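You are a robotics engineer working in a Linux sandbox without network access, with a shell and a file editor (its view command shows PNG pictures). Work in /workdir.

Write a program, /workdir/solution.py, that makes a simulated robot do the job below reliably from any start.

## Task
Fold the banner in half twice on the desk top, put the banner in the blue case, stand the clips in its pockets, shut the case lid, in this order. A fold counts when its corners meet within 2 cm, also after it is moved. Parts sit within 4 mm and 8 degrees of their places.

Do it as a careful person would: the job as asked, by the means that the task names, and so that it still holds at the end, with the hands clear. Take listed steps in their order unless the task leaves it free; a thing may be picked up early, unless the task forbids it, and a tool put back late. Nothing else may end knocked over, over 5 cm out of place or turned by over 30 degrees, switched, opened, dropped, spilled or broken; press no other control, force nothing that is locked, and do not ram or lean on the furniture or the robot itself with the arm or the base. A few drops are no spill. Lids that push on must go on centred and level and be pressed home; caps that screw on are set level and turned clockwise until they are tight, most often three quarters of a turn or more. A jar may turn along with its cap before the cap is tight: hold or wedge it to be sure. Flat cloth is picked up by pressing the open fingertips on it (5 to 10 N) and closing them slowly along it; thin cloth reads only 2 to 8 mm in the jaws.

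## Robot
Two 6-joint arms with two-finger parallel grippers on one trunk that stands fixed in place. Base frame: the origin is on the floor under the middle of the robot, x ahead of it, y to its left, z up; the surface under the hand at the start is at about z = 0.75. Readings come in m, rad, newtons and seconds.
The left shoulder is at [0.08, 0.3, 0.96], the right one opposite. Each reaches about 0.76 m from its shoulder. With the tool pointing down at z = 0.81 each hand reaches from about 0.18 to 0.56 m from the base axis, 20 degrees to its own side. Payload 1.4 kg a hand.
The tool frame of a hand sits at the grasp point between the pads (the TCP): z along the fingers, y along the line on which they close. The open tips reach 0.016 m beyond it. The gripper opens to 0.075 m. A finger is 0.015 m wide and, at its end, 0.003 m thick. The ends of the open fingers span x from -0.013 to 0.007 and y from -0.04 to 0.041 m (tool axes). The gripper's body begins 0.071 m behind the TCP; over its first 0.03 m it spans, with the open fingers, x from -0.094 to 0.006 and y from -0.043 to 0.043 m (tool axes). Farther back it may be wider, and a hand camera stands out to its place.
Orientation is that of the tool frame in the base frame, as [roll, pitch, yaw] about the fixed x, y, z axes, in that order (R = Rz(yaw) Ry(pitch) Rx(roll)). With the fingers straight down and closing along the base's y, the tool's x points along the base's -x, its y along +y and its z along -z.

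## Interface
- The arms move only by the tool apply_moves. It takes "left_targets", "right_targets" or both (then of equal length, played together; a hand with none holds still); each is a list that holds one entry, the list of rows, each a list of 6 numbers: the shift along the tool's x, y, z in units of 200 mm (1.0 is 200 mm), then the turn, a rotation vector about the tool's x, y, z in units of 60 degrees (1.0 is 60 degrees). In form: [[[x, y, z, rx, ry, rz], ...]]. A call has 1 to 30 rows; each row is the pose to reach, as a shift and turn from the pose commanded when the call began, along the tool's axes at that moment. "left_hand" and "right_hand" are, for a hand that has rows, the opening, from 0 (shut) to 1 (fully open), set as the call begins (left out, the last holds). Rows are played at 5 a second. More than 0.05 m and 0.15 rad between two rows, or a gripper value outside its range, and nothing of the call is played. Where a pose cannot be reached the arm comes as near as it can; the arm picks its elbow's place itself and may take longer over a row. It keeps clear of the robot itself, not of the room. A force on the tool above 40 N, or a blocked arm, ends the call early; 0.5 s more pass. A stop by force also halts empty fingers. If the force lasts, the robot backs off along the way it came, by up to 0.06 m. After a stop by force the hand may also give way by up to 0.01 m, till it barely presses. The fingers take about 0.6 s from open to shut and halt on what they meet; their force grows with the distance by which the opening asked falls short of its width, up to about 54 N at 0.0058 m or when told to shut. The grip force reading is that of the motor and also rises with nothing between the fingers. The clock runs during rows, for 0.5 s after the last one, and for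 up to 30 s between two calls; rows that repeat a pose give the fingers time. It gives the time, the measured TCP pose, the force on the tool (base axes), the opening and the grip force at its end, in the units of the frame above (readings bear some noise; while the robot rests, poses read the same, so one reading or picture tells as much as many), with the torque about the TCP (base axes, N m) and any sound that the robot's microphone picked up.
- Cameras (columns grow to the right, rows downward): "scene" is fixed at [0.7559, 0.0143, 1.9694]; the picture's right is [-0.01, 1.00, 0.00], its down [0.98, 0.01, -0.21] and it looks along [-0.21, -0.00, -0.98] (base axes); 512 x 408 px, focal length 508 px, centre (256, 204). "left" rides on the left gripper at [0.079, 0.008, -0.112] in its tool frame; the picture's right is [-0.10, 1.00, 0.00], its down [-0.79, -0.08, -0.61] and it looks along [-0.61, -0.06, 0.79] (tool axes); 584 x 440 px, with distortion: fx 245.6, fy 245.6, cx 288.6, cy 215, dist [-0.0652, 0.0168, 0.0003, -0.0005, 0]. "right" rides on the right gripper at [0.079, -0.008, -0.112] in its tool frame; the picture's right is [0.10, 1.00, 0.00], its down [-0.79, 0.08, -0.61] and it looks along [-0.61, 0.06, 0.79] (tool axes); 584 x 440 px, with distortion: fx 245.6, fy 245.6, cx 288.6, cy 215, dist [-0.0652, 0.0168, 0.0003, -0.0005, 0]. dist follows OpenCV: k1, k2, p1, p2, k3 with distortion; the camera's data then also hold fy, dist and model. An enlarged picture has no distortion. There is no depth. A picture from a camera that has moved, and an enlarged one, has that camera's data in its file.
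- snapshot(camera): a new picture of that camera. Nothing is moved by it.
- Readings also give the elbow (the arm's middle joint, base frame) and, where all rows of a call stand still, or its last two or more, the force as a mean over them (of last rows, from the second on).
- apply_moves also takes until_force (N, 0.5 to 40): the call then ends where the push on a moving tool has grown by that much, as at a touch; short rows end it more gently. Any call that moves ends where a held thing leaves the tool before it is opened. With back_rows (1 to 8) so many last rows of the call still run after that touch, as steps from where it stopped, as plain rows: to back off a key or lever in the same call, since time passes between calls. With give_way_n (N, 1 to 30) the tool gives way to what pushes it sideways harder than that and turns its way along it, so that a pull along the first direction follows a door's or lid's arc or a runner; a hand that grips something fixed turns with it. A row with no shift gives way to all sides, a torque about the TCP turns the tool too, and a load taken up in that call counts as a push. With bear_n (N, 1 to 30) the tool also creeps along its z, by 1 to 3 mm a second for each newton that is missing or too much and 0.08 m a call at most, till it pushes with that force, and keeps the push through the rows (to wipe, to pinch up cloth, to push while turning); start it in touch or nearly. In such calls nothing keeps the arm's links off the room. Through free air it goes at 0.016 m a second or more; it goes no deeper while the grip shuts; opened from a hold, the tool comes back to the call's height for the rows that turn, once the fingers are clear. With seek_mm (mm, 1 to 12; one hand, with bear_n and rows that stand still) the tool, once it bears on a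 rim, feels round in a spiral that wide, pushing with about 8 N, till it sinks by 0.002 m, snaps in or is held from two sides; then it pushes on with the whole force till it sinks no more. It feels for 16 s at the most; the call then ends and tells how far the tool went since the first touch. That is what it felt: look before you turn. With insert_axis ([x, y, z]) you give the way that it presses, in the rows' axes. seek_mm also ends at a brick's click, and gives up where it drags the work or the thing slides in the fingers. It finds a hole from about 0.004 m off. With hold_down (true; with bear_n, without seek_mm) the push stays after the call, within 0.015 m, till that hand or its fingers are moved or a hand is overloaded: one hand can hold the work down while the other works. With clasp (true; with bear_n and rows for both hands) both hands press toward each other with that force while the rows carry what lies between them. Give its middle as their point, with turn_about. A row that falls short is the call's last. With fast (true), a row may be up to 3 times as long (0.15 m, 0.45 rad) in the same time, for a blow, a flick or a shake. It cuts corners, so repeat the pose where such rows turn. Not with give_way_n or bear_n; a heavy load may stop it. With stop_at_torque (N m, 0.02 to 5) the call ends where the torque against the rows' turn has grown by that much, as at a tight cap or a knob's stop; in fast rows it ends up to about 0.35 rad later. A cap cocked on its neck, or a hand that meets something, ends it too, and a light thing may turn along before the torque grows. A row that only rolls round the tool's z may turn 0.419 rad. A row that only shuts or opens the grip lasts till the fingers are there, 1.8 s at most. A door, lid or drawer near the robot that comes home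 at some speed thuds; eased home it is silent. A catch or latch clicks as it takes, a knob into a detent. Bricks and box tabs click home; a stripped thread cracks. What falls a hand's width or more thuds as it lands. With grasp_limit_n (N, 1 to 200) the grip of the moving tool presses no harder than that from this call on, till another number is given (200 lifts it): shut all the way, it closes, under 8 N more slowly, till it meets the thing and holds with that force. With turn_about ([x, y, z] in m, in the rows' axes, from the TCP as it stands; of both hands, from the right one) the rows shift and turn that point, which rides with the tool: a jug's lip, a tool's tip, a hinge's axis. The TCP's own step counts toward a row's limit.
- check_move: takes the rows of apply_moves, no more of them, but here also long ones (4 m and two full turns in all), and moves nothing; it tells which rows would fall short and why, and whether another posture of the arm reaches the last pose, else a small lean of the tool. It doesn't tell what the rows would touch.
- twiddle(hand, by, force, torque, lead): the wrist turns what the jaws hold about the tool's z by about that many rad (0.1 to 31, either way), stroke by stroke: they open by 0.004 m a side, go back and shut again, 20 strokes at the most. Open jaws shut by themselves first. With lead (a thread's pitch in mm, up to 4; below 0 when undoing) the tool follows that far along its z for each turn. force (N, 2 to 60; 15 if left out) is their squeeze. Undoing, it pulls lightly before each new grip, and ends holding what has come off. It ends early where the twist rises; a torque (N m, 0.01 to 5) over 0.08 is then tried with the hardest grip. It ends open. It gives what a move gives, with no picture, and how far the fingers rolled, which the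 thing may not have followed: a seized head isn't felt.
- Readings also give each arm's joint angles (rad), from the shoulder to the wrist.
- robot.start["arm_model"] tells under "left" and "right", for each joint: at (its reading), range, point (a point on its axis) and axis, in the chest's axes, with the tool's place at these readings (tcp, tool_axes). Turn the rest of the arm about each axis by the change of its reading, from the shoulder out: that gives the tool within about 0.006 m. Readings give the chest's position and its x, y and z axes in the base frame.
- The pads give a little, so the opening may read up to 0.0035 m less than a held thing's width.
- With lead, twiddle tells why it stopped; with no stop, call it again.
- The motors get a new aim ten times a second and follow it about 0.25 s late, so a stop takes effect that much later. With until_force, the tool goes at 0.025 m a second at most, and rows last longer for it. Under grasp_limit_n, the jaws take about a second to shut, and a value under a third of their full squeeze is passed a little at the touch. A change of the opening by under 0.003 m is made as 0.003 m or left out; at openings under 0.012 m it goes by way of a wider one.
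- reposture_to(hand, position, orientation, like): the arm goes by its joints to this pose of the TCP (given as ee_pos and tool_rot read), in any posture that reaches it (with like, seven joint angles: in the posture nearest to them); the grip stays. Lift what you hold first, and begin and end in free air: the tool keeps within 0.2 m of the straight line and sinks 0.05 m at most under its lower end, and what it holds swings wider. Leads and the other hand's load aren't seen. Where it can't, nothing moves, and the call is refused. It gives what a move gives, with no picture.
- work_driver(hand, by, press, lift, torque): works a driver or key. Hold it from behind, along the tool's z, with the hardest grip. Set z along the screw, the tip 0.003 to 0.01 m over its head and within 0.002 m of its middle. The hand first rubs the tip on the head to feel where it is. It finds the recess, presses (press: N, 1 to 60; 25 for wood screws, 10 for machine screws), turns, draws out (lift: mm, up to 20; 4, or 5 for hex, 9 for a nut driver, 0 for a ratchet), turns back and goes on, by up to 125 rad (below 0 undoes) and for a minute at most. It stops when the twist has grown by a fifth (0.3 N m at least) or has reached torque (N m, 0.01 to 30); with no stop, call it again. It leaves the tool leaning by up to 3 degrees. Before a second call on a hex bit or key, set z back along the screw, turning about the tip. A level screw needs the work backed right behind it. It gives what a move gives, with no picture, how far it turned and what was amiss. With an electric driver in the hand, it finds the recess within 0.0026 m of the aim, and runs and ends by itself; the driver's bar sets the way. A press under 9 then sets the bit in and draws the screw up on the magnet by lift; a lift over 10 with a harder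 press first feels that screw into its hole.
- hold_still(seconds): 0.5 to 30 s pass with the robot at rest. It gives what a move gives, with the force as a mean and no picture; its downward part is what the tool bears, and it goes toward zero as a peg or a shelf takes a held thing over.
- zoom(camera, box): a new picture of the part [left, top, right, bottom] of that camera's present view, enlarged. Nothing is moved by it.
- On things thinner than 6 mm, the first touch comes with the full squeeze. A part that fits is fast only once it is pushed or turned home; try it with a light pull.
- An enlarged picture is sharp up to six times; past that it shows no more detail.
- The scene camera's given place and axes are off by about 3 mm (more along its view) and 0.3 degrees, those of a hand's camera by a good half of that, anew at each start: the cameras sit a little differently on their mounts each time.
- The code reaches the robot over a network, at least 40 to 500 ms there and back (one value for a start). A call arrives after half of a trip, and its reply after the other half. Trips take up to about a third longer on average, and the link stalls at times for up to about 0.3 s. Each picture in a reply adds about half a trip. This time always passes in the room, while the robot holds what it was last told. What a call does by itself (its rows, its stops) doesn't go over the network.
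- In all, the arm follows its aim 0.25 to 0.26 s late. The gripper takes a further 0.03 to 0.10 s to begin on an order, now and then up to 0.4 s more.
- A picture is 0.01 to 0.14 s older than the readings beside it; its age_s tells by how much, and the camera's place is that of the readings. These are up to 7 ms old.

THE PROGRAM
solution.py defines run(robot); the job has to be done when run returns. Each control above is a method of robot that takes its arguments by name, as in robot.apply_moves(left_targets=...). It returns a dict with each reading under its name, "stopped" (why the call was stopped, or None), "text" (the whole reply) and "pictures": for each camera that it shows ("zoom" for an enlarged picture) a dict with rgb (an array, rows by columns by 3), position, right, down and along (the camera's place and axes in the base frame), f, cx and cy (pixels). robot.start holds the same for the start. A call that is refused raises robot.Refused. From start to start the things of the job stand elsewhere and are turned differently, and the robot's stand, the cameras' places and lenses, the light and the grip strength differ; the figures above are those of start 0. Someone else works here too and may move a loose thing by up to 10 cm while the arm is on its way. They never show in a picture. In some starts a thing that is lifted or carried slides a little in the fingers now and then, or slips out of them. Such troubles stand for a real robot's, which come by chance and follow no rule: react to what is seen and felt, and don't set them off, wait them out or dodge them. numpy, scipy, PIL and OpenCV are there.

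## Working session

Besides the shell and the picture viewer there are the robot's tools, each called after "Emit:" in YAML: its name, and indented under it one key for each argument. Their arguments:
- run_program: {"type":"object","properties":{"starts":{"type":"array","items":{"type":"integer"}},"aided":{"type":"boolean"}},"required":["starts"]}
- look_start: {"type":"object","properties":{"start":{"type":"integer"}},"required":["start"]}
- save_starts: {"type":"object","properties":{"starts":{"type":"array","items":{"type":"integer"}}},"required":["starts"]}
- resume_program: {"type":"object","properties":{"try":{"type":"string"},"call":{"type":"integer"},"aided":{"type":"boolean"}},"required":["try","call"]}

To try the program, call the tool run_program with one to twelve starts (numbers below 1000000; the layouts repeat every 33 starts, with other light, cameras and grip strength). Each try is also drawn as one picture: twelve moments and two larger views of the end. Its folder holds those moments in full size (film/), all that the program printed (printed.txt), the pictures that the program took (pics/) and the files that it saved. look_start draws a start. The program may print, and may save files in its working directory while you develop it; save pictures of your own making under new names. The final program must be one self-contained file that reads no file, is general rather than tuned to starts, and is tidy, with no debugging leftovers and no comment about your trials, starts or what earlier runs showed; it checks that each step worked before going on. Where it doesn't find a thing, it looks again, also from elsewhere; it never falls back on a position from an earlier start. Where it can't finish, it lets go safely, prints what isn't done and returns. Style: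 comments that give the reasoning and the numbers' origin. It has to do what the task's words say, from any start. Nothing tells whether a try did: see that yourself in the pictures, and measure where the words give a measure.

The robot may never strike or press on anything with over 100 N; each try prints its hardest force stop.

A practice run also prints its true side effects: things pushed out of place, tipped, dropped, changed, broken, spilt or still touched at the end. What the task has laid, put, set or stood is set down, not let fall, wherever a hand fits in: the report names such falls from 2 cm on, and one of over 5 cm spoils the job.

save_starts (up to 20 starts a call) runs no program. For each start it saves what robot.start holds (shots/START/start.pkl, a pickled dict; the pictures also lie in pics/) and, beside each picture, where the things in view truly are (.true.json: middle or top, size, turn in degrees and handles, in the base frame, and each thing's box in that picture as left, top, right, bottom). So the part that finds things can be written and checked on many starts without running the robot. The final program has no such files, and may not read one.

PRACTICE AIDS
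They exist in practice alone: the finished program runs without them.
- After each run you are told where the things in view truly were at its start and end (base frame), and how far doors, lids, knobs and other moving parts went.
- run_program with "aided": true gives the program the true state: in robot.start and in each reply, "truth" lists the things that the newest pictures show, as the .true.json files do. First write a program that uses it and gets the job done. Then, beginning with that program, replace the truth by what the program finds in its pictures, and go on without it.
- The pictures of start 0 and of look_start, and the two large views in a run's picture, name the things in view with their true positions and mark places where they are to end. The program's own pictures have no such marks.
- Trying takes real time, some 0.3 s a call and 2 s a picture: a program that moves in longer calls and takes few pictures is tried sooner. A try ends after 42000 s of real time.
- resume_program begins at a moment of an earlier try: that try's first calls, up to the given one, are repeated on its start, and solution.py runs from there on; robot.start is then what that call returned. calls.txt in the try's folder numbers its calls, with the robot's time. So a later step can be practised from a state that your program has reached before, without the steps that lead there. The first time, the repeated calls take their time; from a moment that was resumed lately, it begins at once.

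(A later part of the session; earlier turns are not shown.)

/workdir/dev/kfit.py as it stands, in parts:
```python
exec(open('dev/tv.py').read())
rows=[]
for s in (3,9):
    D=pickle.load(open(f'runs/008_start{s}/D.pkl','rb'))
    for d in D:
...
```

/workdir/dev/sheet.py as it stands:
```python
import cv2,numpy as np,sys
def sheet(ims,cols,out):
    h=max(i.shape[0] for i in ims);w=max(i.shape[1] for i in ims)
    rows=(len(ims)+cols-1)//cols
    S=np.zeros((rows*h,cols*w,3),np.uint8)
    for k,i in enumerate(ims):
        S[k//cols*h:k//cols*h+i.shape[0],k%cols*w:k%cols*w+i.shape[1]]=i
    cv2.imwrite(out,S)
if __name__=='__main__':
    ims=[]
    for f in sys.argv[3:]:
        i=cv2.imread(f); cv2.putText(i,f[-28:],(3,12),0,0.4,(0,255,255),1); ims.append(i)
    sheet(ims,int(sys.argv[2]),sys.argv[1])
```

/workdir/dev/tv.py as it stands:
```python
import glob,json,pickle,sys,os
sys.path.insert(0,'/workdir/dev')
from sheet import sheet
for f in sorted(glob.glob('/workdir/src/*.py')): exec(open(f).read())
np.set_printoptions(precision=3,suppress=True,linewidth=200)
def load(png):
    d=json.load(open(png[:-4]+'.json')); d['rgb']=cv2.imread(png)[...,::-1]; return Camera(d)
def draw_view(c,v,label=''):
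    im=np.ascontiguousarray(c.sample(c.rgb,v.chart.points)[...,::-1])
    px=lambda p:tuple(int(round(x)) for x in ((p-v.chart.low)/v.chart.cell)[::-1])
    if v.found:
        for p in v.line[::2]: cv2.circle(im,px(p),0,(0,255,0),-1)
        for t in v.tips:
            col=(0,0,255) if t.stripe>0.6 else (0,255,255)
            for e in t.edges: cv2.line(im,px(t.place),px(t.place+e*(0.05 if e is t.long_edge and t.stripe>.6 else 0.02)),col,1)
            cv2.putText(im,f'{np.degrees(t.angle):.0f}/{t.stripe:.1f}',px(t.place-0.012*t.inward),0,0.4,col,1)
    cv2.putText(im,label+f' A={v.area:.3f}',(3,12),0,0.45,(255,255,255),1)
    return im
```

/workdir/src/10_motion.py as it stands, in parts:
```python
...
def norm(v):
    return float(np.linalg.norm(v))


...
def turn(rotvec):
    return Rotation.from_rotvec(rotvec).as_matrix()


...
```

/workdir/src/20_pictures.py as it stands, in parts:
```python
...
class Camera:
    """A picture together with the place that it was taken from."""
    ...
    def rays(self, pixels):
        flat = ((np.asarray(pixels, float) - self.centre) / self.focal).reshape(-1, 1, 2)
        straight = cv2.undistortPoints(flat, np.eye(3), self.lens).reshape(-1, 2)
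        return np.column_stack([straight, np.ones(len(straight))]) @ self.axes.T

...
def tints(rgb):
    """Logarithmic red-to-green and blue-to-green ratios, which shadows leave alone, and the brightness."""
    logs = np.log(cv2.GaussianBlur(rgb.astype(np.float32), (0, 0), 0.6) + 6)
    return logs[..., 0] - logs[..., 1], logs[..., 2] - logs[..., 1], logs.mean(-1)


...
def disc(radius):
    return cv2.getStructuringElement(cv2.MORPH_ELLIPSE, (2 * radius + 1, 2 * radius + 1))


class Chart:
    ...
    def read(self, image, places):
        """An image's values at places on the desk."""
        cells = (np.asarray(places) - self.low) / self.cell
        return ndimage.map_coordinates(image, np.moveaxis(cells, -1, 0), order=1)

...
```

View /workdir/v/a.png

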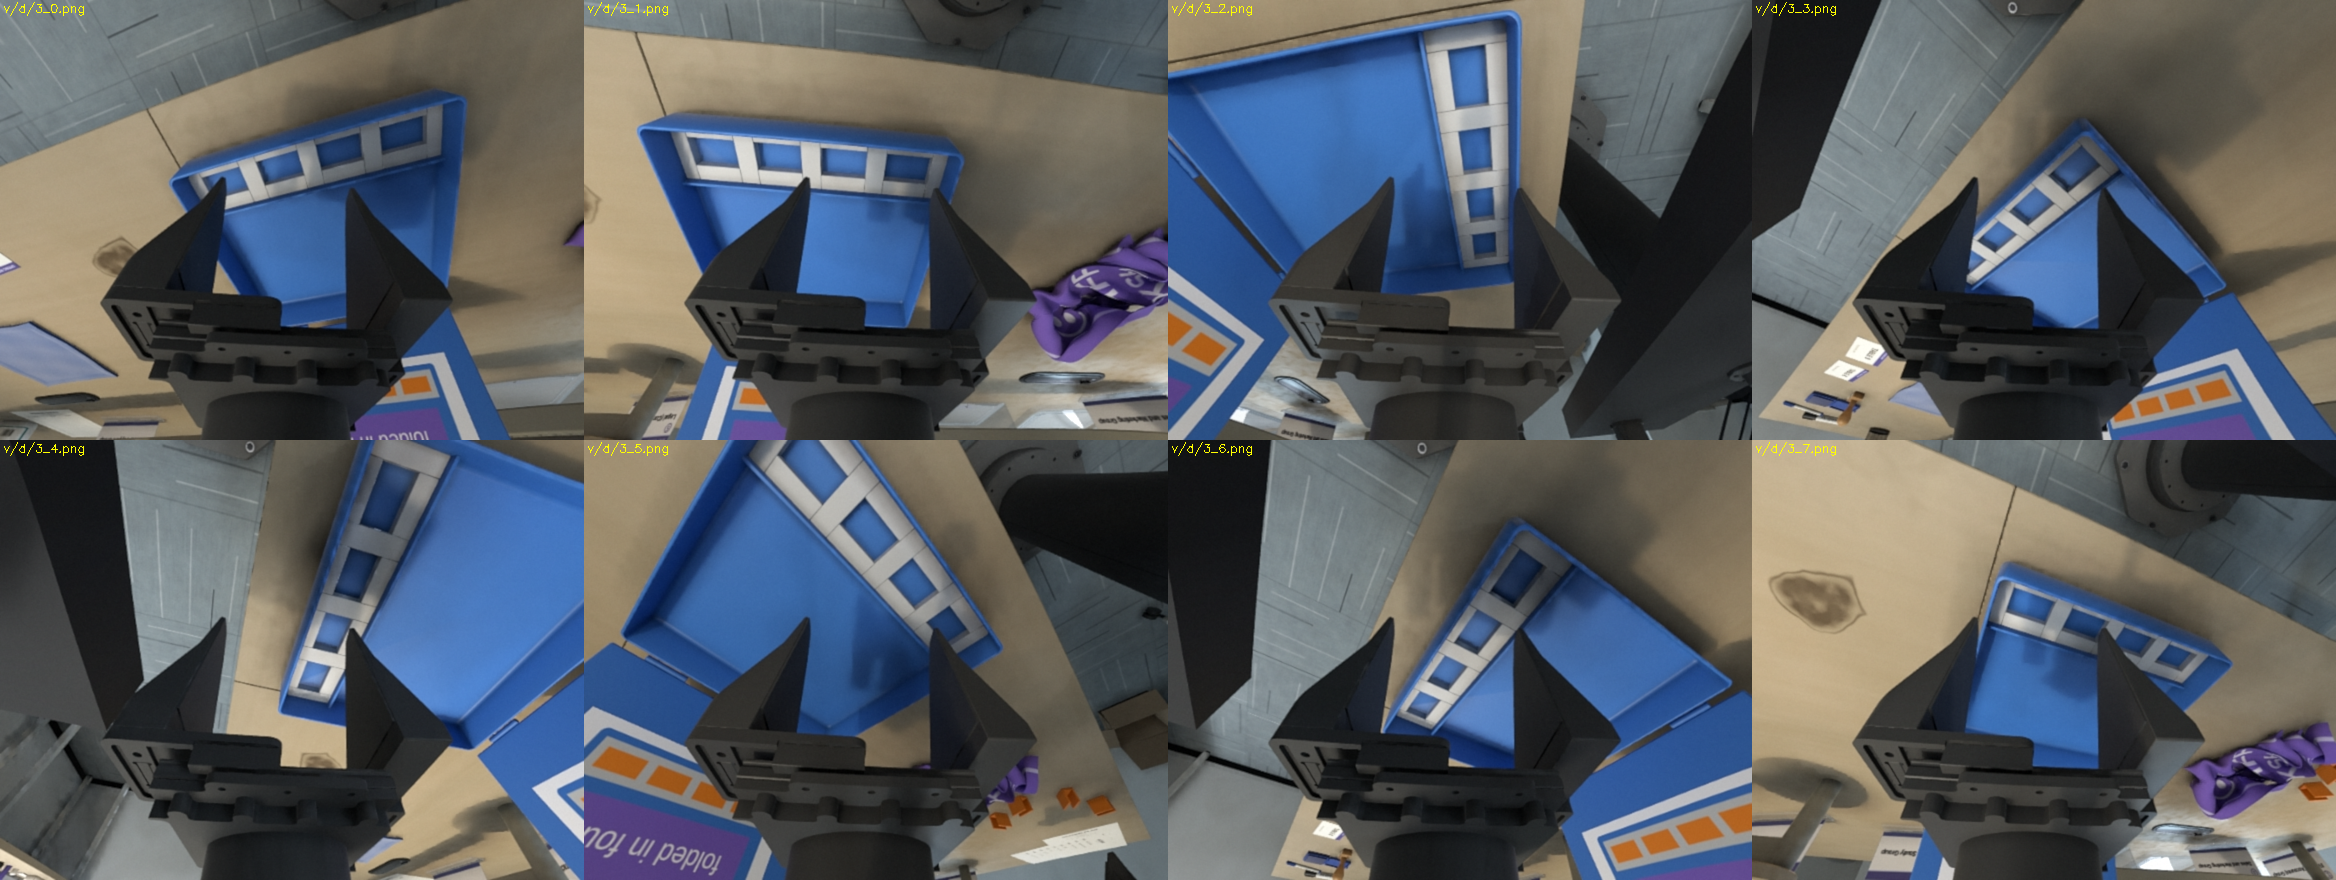

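View /workdir/v/b.png

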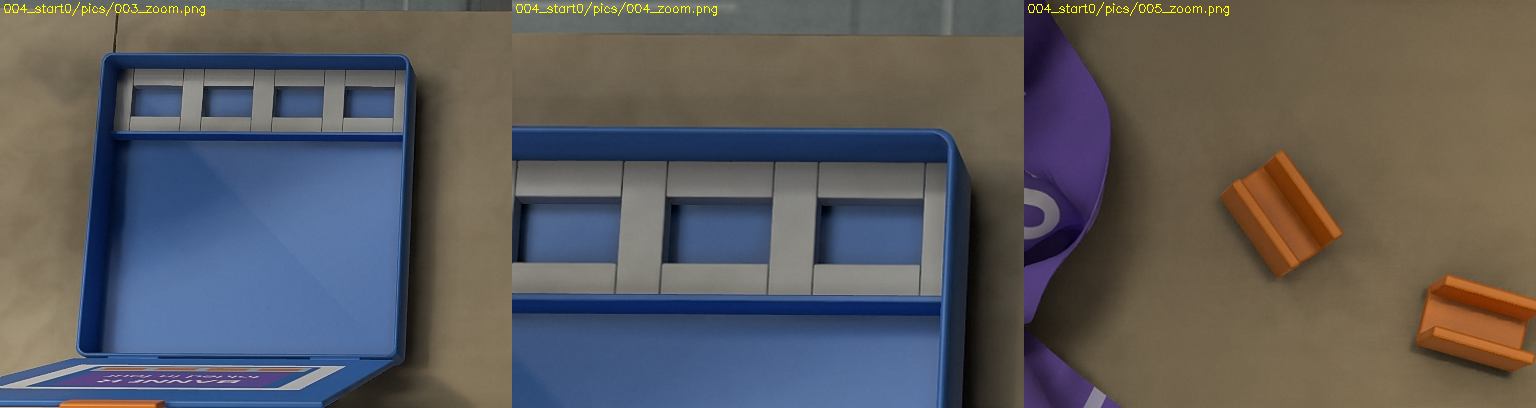

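```bash
cd /workdir && cat > src/25_fitting.py <<'E'
# ---------------------------------------------------------------------------------------------
# Fitting box models to pictures
# ---------------------------------------------------------------------------------------------


class Solid:
    """A thing made of boxes, each either in the thing's colour (paint 1) or not (paint 0)."""

    def __init__(self, middles, axes, halves, paints, counts):
        self.middles, self.axes, self.halves, self.paints, self.counts = middles, axes, halves, paints, counts

    @classmethod
    def of(cls, boxes, spacing):
        """From (low corner, high corner, paint) triples; edges are sampled about every spacing metres."""
        low, high, paints = (np.array(column, float) for column in zip(*boxes))
        halves = (high - low) / 2
        counts = np.round(2 * halves / spacing).astype(int)
        return cls((low + high) / 2, np.tile(np.eye(3), (len(boxes), 1, 1)), halves, paints, counts)

    def placed(self, origin, axes):
        return Solid(origin + self.middles @ axes.T, axes @ self.axes, self.halves, self.paints, self.counts)

    def __add__(self, other):
        return Solid(*(np.concatenate([mine, theirs]) for mine, theirs in zip(vars(self).values(), vars(other).values())))

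    def edges(self):
        """Points along all edges, and the edges' directions."""
        box, along, spots = edge_pattern(self.counts.tobytes())
        points = self.middles[box] + np.einsum("nij,nj->ni", self.axes[box], spots * self.halves[box])
        return points, self.axes[box, :, along]

    def trace(self, origin, rays):
        """The paint that each ray meets first, and after how many ray lengths."""
        starts = np.einsum("bi,bij->bj", origin - self.middles, self.axes)
        paint, depth = np.zeros(len(rays)), np.full(len(rays), np.inf)
        for start, axes, half, own in zip(starts, self.axes, self.halves, self.paints):
            slowness = 1 / (rays @ axes + 1e-12)
            middle, spread = -start * slowness, half * np.abs(slowness)
            enter, leave = (middle - spread).max(1), (middle + spread).min(1)
            hit = (enter < leave) & (enter > 0) & (enter < depth)
            paint[hit], depth[hit] = own, enter[hit]
        return paint, depth


@lru_cache(maxsize=None)
def edge_pattern(counts):
    """For each sample on the edges of boxes: its box, the axis of its edge and its place in half sizes."""
    rows = []
    for box, count in enumerate(np.frombuffer(counts, int).reshape(-1, 3)):
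        for along, first, second in product(range(3), (-1, 1), (-1, 1)):
            for share in (np.arange(count[along]) + 0.5) / max(count[along], 1):
                rows.append([box, along, *np.roll([2 * share - 1, first, second], along)])
    rows = np.array(rows)
    return rows[:, 0].astype(int), rows[:, 1].astype(int), rows[:, 2:]


def look_up(image, pixels):
    pixels = pixels.astype(np.float32)
    return cv2.remap(image, pixels[..., 0], pixels[..., 1], cv2.INTER_CUBIC, borderMode=cv2.BORDER_REPLICATE)


class EdgeMatch:
    """Where the colour edges of a solid show in a picture, searched across the places where they are expected."""

    def __init__(self, solid, camera, colour, reach, hidden=None):
        points, directions = solid.edges()
        pixels = camera.pixels(points)
        normals = camera.pixels(points + 1e-3 * directions) - pixels
        normals = normals[:, ::-1] * [-1, 1] / (np.linalg.norm(normals, axis=1, keepdims=True) + 1e-9)
        inside = ((pixels > 3) & (pixels < np.array(colour.shape[::-1]) - 4)).all(1)
        inside &= (points - camera.position) @ camera.axes[:, 2] > 0.03
        if hidden is not None:
            inside &= look_up(hidden.astype(np.float32), pixels[None])[0] < 0.5
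        index = np.flatnonzero(inside)
        index = index[solid.trace(camera.position, points[index] - camera.position)[1] > 0.998]
        self.index, self.expected = index[:0], 0
        if len(index) == 0:
            return
        sides = [solid.trace(camera.position, camera.rays(pixels[index] + step * normals[index]))[0] for step in (0.2, -0.2)]
        rise = sides[0] - sides[1]
        index, normals = index[rise != 0], (normals[index] * rise[:, None])[rise != 0]
        self.expected = len(index)
        if len(index) == 0:
            return
        # Of the steps toward the thing's colour, the nearest clear one is taken.
        steps = np.arange(-reach - 1.5, reach + 1.6, 0.5)
        profile = look_up(colour, pixels[index, None] + steps[None, :, None] * normals[:, None])
        gain, steps = profile[:, 6:] - profile[:, :-6], steps[3:-3]
        best = (gain * (1 - 0.5 * np.abs(steps) / reach)).argmax(1)
        spots = pixels[index] + steps[best, None] * normals
        # Blur mixes the two sides' colours linearly, so their shares give the edge to a fraction of a pixel.
        steps = np.arange(-2.5, 2.6, 0.5)
        mix = look_up(camera.rgb.astype(np.float32), spots[:, None] + steps[None, :, None] * normals[:, None])
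        contrast = mix[:, -1] - mix[:, 0]
        share = np.einsum("nsc,nc->ns", mix - mix[:, :1], contrast) / ((contrast**2).sum(1, keepdims=True) + 1)
        spots += (2.5 - 0.5 * (np.clip(share, 0, 1).sum(1) - 0.5))[:, None] * normals
        clear = gain[np.arange(len(best)), best] > 0.35
        if hidden is not None:
            clear &= look_up(hidden.astype(np.float32), spots[None])[0] < 0.5
        self.index, self.spots, self.normals = index[clear], spots[clear], normals[clear]

    def misfit(self, points, camera):
        if len(self.index) == 0:
            return np.zeros(0)
        return ((camera.pixels(points[self.index]) - self.spots) * self.normals).sum(1)


def fit_edges(build, guess, spread, colours, reaches, hiddens=None):
    """Adjust numbers till the solids that build makes of them lie on their edges in the pictures.

    build gives a (solid, camera) pair for each picture; spread tells how far off each guess may be.
    Returns the numbers and the share of the expected edges that were found in their place.
    """
    guess, spread = np.array(guess, float), np.array(spread, float)
    hiddens = hiddens or [None] * len(colours)
    change = np.zeros(len(guess))
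    for reach in reaches:
        pairs = build(guess + change * spread)
        matches = [EdgeMatch(*pair, colour, reach, hidden) for pair, colour, hidden in zip(pairs, colours, hiddens)]

        def misfits(change):
            pairs = build(guess + change * spread)
            return np.concatenate([match.misfit(solid.edges()[0], camera) for match, (solid, camera) in zip(matches, pairs)])

        soft = max(0.5, reach / 5)
        change = least_squares(lambda c: np.append(misfits(c), 0.5 * c), change, loss="cauchy", f_scale=soft, max_nfev=12).x
    found = (np.abs(misfits(change)) < 1.5).sum() / max(1, sum(match.expected for match in matches))
    return guess + change * spread, found
E
sed -i '1i from functools import lru_cache\nfrom itertools import product\n' src/10_motion.py
cat > dev/cm.py <<'E'
exec(open('dev/tv.py').read())
import copy
def case_boxes(d):
    W,H,wall=0.128,d[0],0.004
    fz,px,pw,pl,pitch,dv,dz=d[1:8]
    B=[([-W,-W,0],[W,W,0.004],1),([-W,-W,0],[-W+wall,W,H],1),([W-wall,-W,0],[W,W,H],1),([-W,-W,0],[W,-W+wall,H],1),([-W,W-wall,0],[W,W,H],1)]
    B.append(([dv,-0.124,0],[-0.0625,0.124,dz],1))
    B.append(([-0.124,-0.124,0.004],[px-pw/2,0.124,fz],0)); B.append(([px+pw/2,-0.124,0.004],[dv,0.124,fz],0))
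    e=[-0.124]+[ (k-1.5)*pitch+s*pl/2 for k in range(4) for s in(-1,1)]+[0.124]
    for k in range(5): B.append(([px-pw/2,e[2*k],0.004],[px+pw/2,e[2*k+1],fz],0))
    return B
D0=np.array([0.044,0.012,-0.095,0.029,0.044,0.062,-0.0665,0.016])
base=Solid.of(case_boxes(D0),0.006)
def case_solid(d):
    s=Solid.of(case_boxes(d),0.006); s.counts=base.counts; return s
def moved(c,x,pivot):
    c=copy.copy(c); R=turn(x[3:]); c.axes=R@c.axes; c.position=pivot+R@(c.position-pivot)+x[:3]; return c
def blueness(rgb):
    r,b,_=tints(rgb); return np.clip((b-r-0.1)/0.7,0,1)
def drawfit(c,s,col,hid,z=2):
    im=cv2.resize(np.ascontiguousarray(c.rgb[...,::-1]),None,fx=z,fy=z,interpolation=cv2.INTER_CUBIC)
    m=EdgeMatch(s,c,col,3,hid); P=s.edges()[0]
    if len(m.index):
      for u,e in zip(c.pixels(P[m.index]),m.misfit(P,c)):
        cv2.circle(im,tuple(int(round(v)) for v in (u+0.5)*z-0.5),1,(0,255,0) if abs(e)<0.7 else (0,0,255),-1)
    return im
if __name__=='__main__':
  for s in(3,9):
    D=[d for d in pickle.load(open(f'runs/008_start{s}/D.pkl','rb')) if d['pics']]
    org=np.array([0.435,-0.315,0.75]); cams=[Camera(d['pics']['right']) for d in D]; tcp=[np.array(d['s']['right_ee_pos']) for d in D]
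    cols=[blueness(c.rgb) for c in cams]
    dark=np.max([c.rgb.max(-1) for c in cams],0)<105
    hid=cv2.dilate(cv2.morphologyEx(dark.astype(np.uint8),cv2.MORPH_OPEN,disc(1)),disc(4))>0
    X=[];ims=[]
    for c,t,col in zip(cams,tcp,cols):
        sol=base.placed(org,np.eye(3))
        x,f=fit_edges(lambda x:[(sol,moved(c,x,t))],np.zeros(6),[.008]*3+[.06]*3,[col],[24,16,10,6,4,3],[hid]); X.append(x)
        print(s,(x[:3]*1000).round(1),np.degrees(x[3:]).round(2),round(f,2))
    def build(v):
        sol=case_solid(v[:8]).placed(org,np.eye(3))
        return [(sol,moved(c,v[8+6*i:14+6*i],t)) for i,(c,t) in enumerate(zip(cams,tcp))]
    v,f=fit_edges(build,np.r_[D0,np.concatenate(X)],[.004]*8+([.008]*3+[.06]*3)*10,cols,[5,3,3],[hid]*10)
    print('dims',(v[:8]*1000).round(2),f)
    X=v[8:].reshape(-1,6); print(np.c_[X[:,:3]*1000,np.degrees(X[:,3:])].round(2)); np.save(f'v/X{s}.npy',X)
    for i,((sol,c),col) in enumerate(zip(build(v),cols)): cv2.imwrite(f'v/d/f{s}_{i}.png',drawfit(c,sol,col,hid))
E
time python3 dev/cm.py; python3 dev/sheet.py v/a.png 2 v/d/f3_[2457].png
```

```text
3 [ 1.7  3.5 11.2] [0.34 5.37 0.12] 0.84
3 [ 1.2 -0.6 10.7] [-0.46  5.71 -0.17] 0.82
3 [ 0.5 -0.9 -0.5] [0.89 2.1  0.21] 0.83
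3 [ 3.4 -2.4 12.7] [-0.26  6.31  0.05] 0.76
3 [-0.2  6.   3.1] [ 0.5   2.47 -0.36] 0.74
3 [-1.4 -3.9  1.9] [ 0.76  1.86 -0.06] 0.87
3 [ 1.1 -3.8 12. ] [3.09 5.03 0.48] 0.66
3 [ 3.   1.7 12.2] [ 0.32  5.54 -0.22] 0.81
3 [1.2 2.  3.1] [-2.03  3.66 -0.19] 0.77
3 [ 0.7 -1.9  0.5] [-3.27  1.65 -0.23] 0.83
dims [ 32.32   5.11 -96.03  27.37  42.37  59.73 -67.47  16.  ] 0.8618170266836086
[[ -0.27   3.25  -7.69   0.32   2.49   0.1 ]
 [ -0.62  -2.61  -8.06  -0.51   2.21  -0.19]
 [  0.09  -0.47 -10.32   0.58   2.45   0.18]
 [  0.84  -3.82  -7.81  -0.24   2.9    0.17]
 [  1.32   4.59  -8.35   0.59   2.59  -0.02]
 [ -1.03  -1.62  -8.37  -0.08   2.15  -0.2 ]
 [  0.54  -0.54  -5.94   0.5    3.22   0.3 ]
 [  1.7    5.1   -9.87   1.3    2.1    0.19]
 [  0.65  -2.08  -5.87  -0.86   3.45   0.29]
 [  0.46  -6.78 -10.36  -0.72   2.07  -0.13]]
9 [ 0.3  0.7 13.1] [ 0.83  0.82 -0.13] 0.8
9 [-0.2  1.5 11.9] [ 1.13  1.49 -0.57] 0.78
9 [ 1.4 -2.   3.5] [ 1.67 -1.91 -0.14] 0.8
9 [ 1.7 -0.1 16.1] [2.13 2.44 0.04] 0.77
9 [-0.6  6.3 10.7] [ 0.25 -1.15 -0.47] 0.77
9 [-1.1 -3.4  4.2] [ 1.71 -1.86 -0.48] 0.86
9 [ 2.  -0.7 13.5] [ 3.15  1.77 -0.05] 0.75
9 [ 1.2  0.6 13.8] [-0.88  0.97 -0.66] 0.82
9 [0.2 6.3 3.3] [-1.15  1.01 -0.41] 0.68
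9 [ 0.7 -0.6  3. ] [ 1.73 -1.17 -0.45] 0.8
dims [ 33.01   5.4  -95.68  27.66  42.65  59.84 -67.21  16.  ] 0.8857860056479447
[[-1.17  1.18 -5.34  0.58 -2.1  -0.21]
 [-1.3   0.09 -6.2   0.99 -1.82 -0.61]
 [ 1.96 -1.24 -4.81  1.12 -1.27 -0.19]
 [-0.26 -0.99 -3.45  2.11 -0.8   0.16]
 [ 0.64  2.66 -3.1   0.52 -1.6  -0.34]
 [-0.52 -1.89 -5.84  1.15 -1.66 -0.53]
 [-0.04  1.39 -1.86  1.53 -0.84 -0.11]
 [ 1.3  -2.07 -6.12  0.86 -1.89 -0.04]
 [-2.01  0.44 -5.46  1.23 -1.14 -0.08]
 [ 0.38 -0.72 -6.97  1.63 -0.98 -0.47]]
real	0m12.854s
user	0m18.942s
sys	0m0.156s
```

View /workdir/v/a.png

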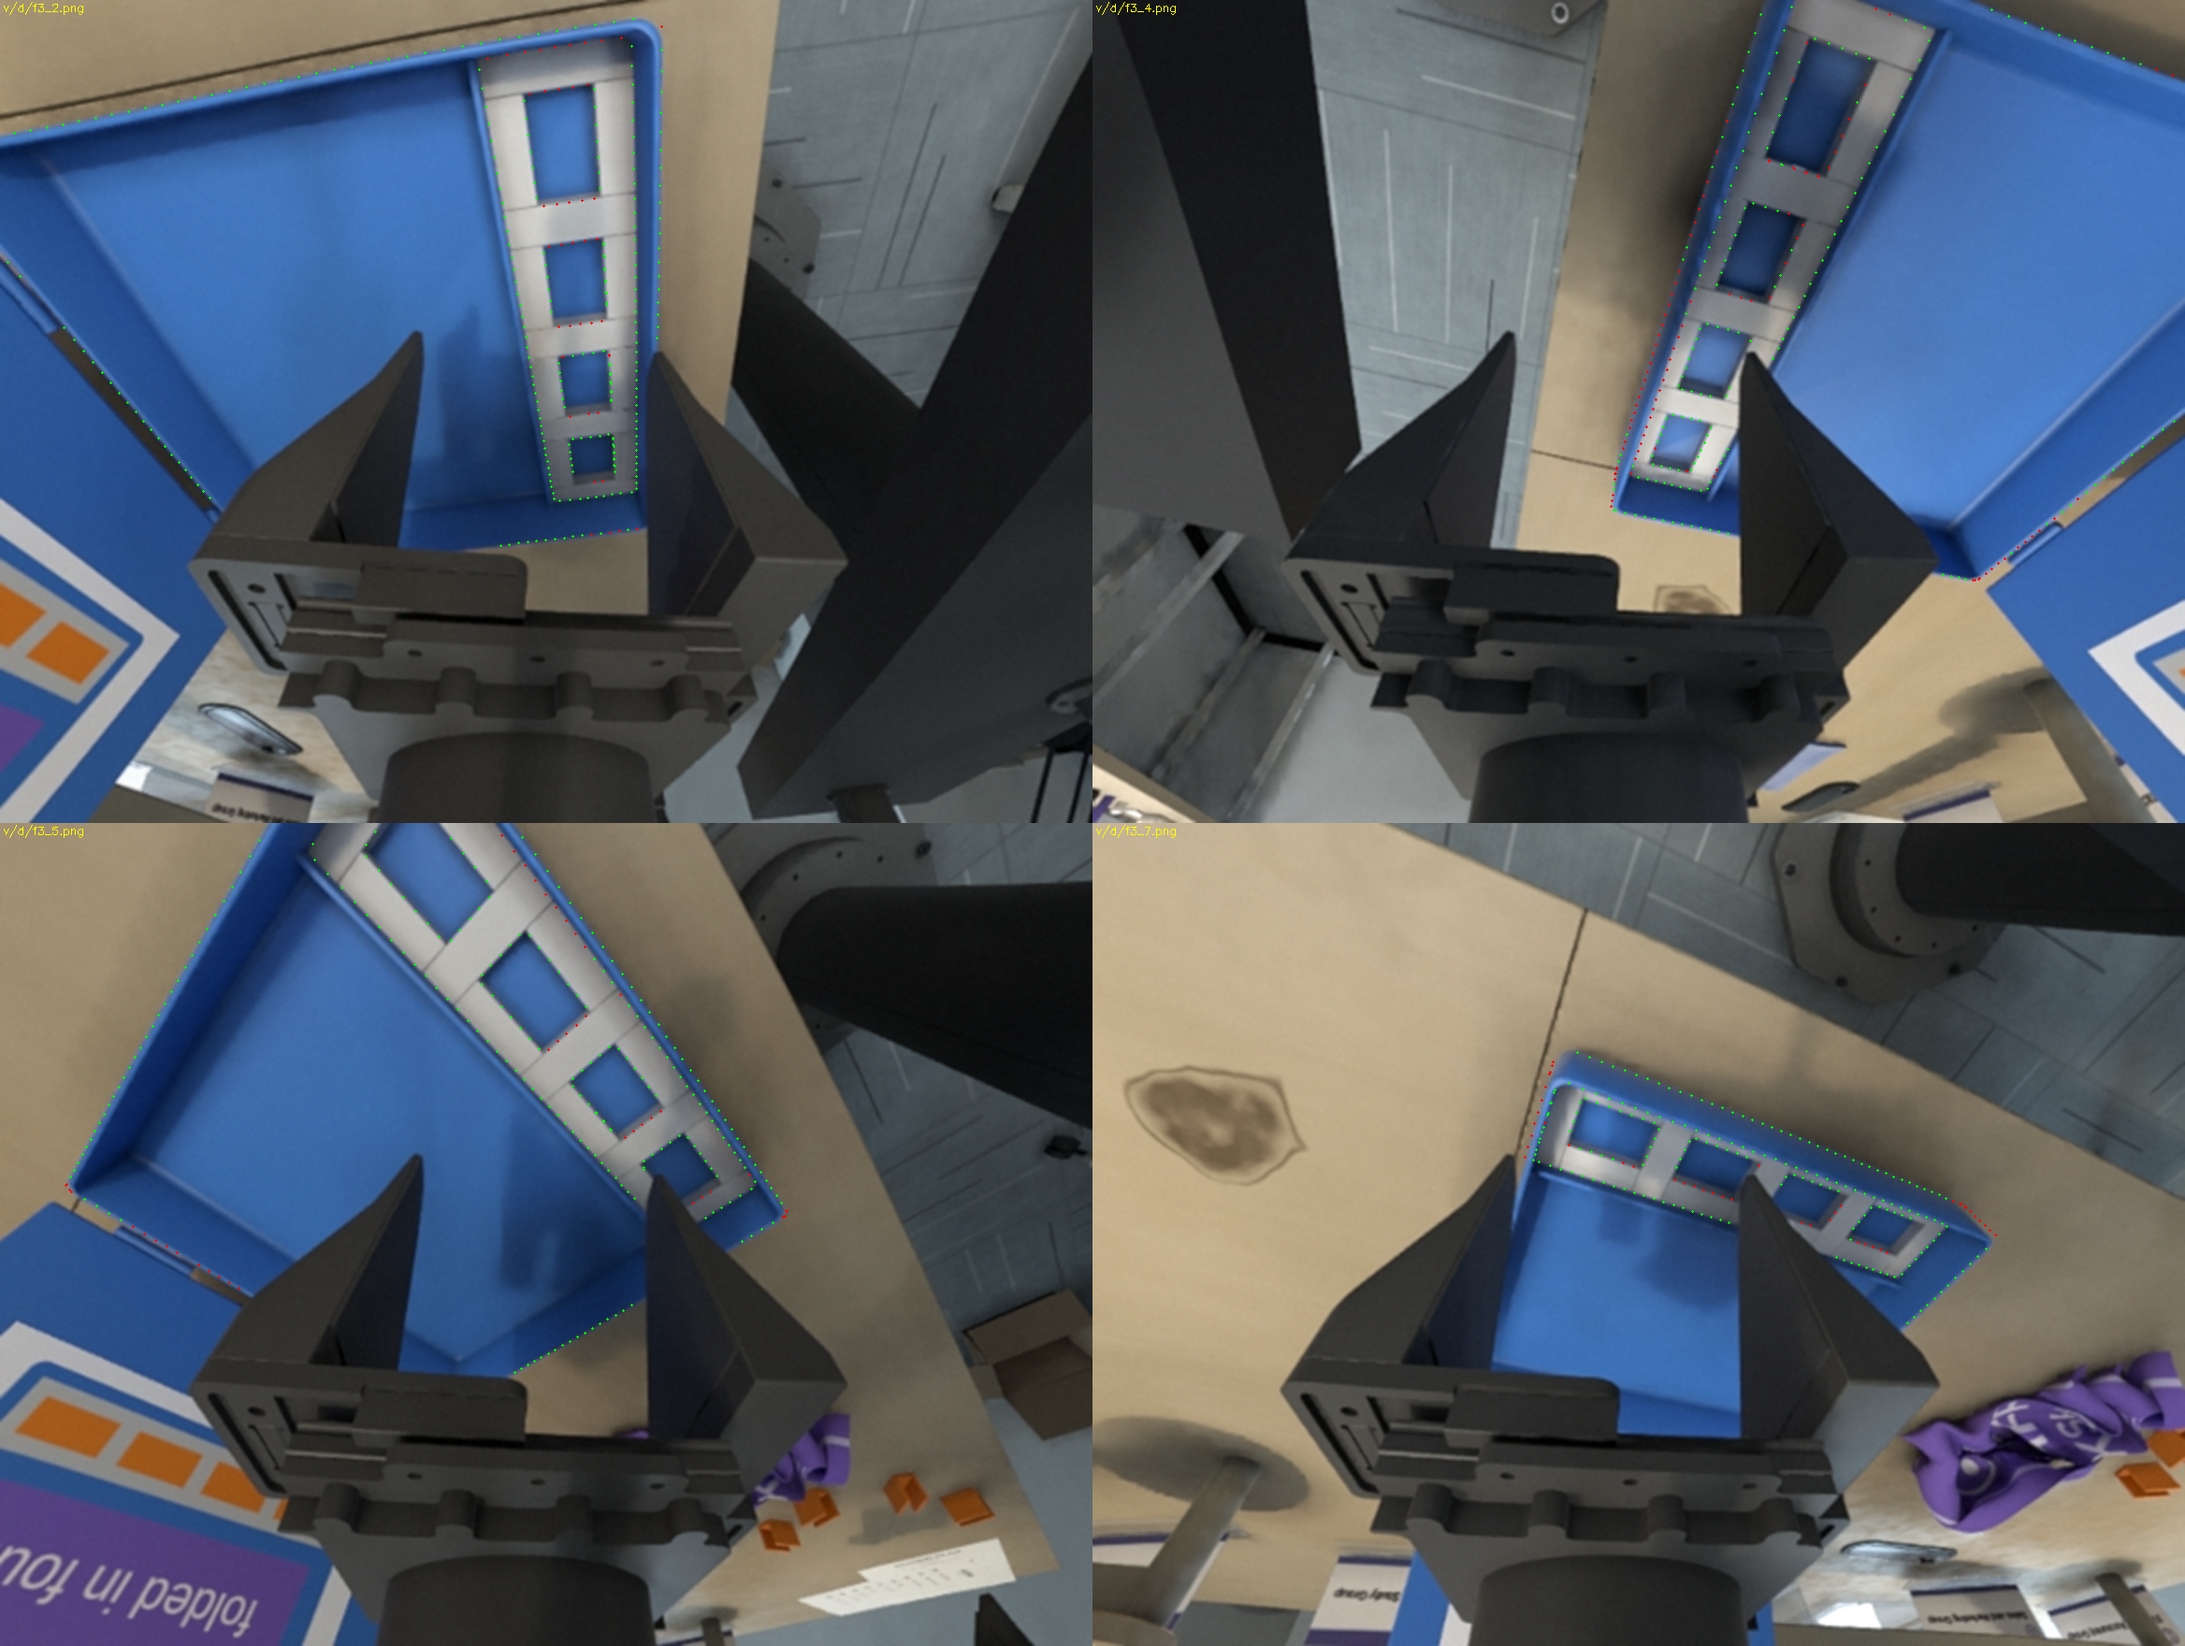

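```bash
cd /workdir && cat > dev/cm2.py <<'E'
src=open('dev/cm.py').read().split("if __name__")[0]; exec(src)
def case_boxes(d):
    W,H=0.128,0.044
    z0,fz,px,pw,pl,pitch,dv,dz,pf,wall=d
    I=W-wall
    B=[([-W,-W,z0],[-I,W,H],1),([I,-W,z0],[W,W,H],1),([-W,-W,z0],[W,-I,H],1),([-W,I,z0],[W,W,H],1),([-I,-I,0.002],[I,I,0.004],1),([-I,-I,0.003],[dv,I,pf],1)]
    B.append(([dv,-I,0.003],[-0.0625,I,dz],1))
    B.append(([-I,-I,0.004],[px-pw/2,I,fz],0)); B.append(([px+pw/2,-I,0.004],[dv,I,fz],0))
    e=[-I]+[ (k-1.5)*pitch+s*pl/2 for k in range(4) for s in(-1,1)]+[I]
    for k in range(5): B.append(([px-pw/2,e[2*k],0.004],[px+pw/2,e[2*k+1],fz],0))
    return B
names='z0 fz px pw pl pitch dv dz pf wall'.split()
for D0 in (np.array([0.004,0.016,-0.0955,0.028,0.043,0.060,-0.067,0.02,0.009,0.004]),np.array([0.001,0.012,-0.0955,0.028,0.043,0.060,-0.067,0.016,0.005,0.004])):
  base=Solid.of(case_boxes(D0),0.006); n=len(D0)
  for s in(3,9):
    D=[d for d in pickle.load(open(f'runs/008_start{s}/D.pkl','rb')) if d['pics']]
    org=np.array([0.435,-0.315,0.75]); cams=[Camera(d['pics']['right']) for d in D]; tcp=[np.array(d['s']['right_ee_pos']) for d in D]
    cols=[blueness(c.rgb) for c in cams]
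    dark=np.max([c.rgb.max(-1) for c in cams],0)<105
    hid=cv2.dilate(cv2.morphologyEx(dark.astype(np.uint8),cv2.MORPH_OPEN,disc(1)),disc(4))>0
    X=np.load(f'v/X{s}.npy')+[0,0,0.008,0,0,0]
    def build(v):
        sol=case_solid(v[:n]).placed(org,np.eye(3))
        return [(sol,moved(c,v[n+6*i:n+6+6*i],t)) for i,(c,t) in enumerate(zip(cams,tcp))]
    v,f=fit_edges(build,np.r_[D0,np.concatenate(X)],[.004]*n+([.008]*3+[.06]*3)*10,cols,[8,6,4,3,3,3],[hid]*10)
    print('dims',dict(zip(names,(v[:n]*1000).round(1).tolist())),f)
    X=v[n:].reshape(-1,6); print(np.c_[X[:,:3]*1000,np.degrees(X[:,3:])].round(2)[:4]); np.save(f'v/X2{s}.npy',X)
    for i,((sol,c),col) in enumerate(zip(build(v),cols)): cv2.imwrite(f'v/d/f{s}_{i}.png',drawfit(c,sol,col,hid,3)[:750,300:1500])
E
time python3 dev/cm2.py; python3 dev/sheet.py v/a.png 2 v/d/f3_[0124].png; python3 - <<'E'
import json
for t in json.load(open('/workdir/shots/0/pics/000_scene.true.json'))['things']:
    if 'case' in t['name']: print(t)
E
```

```text
dims {'z0': 6.7, 'fz': 14.9, 'px': -96.5, 'pw': 27.7, 'pl': 42.4, 'pitch': 60.1, 'dv': -67.7, 'dz': 18.7, 'pf': 9.0, 'wall': 2.7} 0.6405055849500294
[[-1.57  3.51  4.22  0.22  2.53  0.12]
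 [-1.83 -2.    3.85 -0.63  2.38 -0.27]
 [-0.6  -0.45  1.25  0.45  2.28  0.25]
 [-0.63 -3.08  3.42 -0.24  2.68  0.26]]
dims {'z0': 6.0, 'fz': 14.9, 'px': -96.3, 'pw': 27.7, 'pl': 42.5, 'pitch': 60.1, 'dv': -67.6, 'dz': 20.0, 'pf': 9.0, 'wall': 2.9} 0.6155413271245634
[[-2.36  1.2   6.56  0.52 -1.83 -0.19]
 [-2.54  0.26  5.54  1.01 -1.53 -0.62]
 [ 0.83 -1.48  5.26  1.26 -1.65 -0.17]
 [-1.6   0.44  8.04  1.82 -0.81 -0.03]]
dims {'z0': 6.9, 'fz': 15.0, 'px': -96.4, 'pw': 27.7, 'pl': 42.4, 'pitch': 60.0, 'dv': -67.7, 'dz': 15.0, 'pf': 5.0, 'wall': 2.8} 0.6755107455558503
[[-1.5   3.41  4.2   0.26  2.53  0.12]
 [-1.74 -2.05  3.81 -0.63  2.39 -0.27]
 [-0.58 -0.47  1.2   0.47  2.28  0.24]
 [-0.54 -3.23  3.53 -0.2   2.71  0.28]]
dims {'z0': 6.0, 'fz': 14.9, 'px': -96.2, 'pw': 27.9, 'pl': 42.5, 'pitch': 60.1, 'dv': -67.6, 'dz': 14.9, 'pf': 5.0, 'wall': 2.9} 0.6445447305548182
[[-2.37  1.07  6.53  0.57 -1.83 -0.19]
 [-2.53  0.23  5.57  1.02 -1.51 -0.62]
 [ 0.77 -1.51  5.23  1.28 -1.67 -0.16]
 [-1.58  0.46  7.84  1.78 -0.82 -0.03]]
{'name': 'banner case', 'top': [0.466, -0.315, 0.754], 'size': [0.248, 0.187], 'yaw': -90.0}
{'name': 'case lid', 'centre': [0.601, -0.315, 0.924], 'handles': [[0.636, -0.315, 1.056]], 'moves': 'turns', 'axis': [0.0, 1.0, 0.0], 'pivot': [0.566, -0.315, 0.796], 'now': 105.0, 'shut_open': [0.0, 105.0], 'box': [4, 231, 168, 250]}
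{'name': 'blue case', 'centre': [0.435, -0.315, 0.772], 'size': [0.256, 0.256, 0.044], 'yaw': -90.0, 'tilt': 0, 'foot_top_z': [0.75, 0.794], 'box': [60, 128, 176, 235]}
real	0m30.305s
user	0m46.851s
sys	0m0.141s
```

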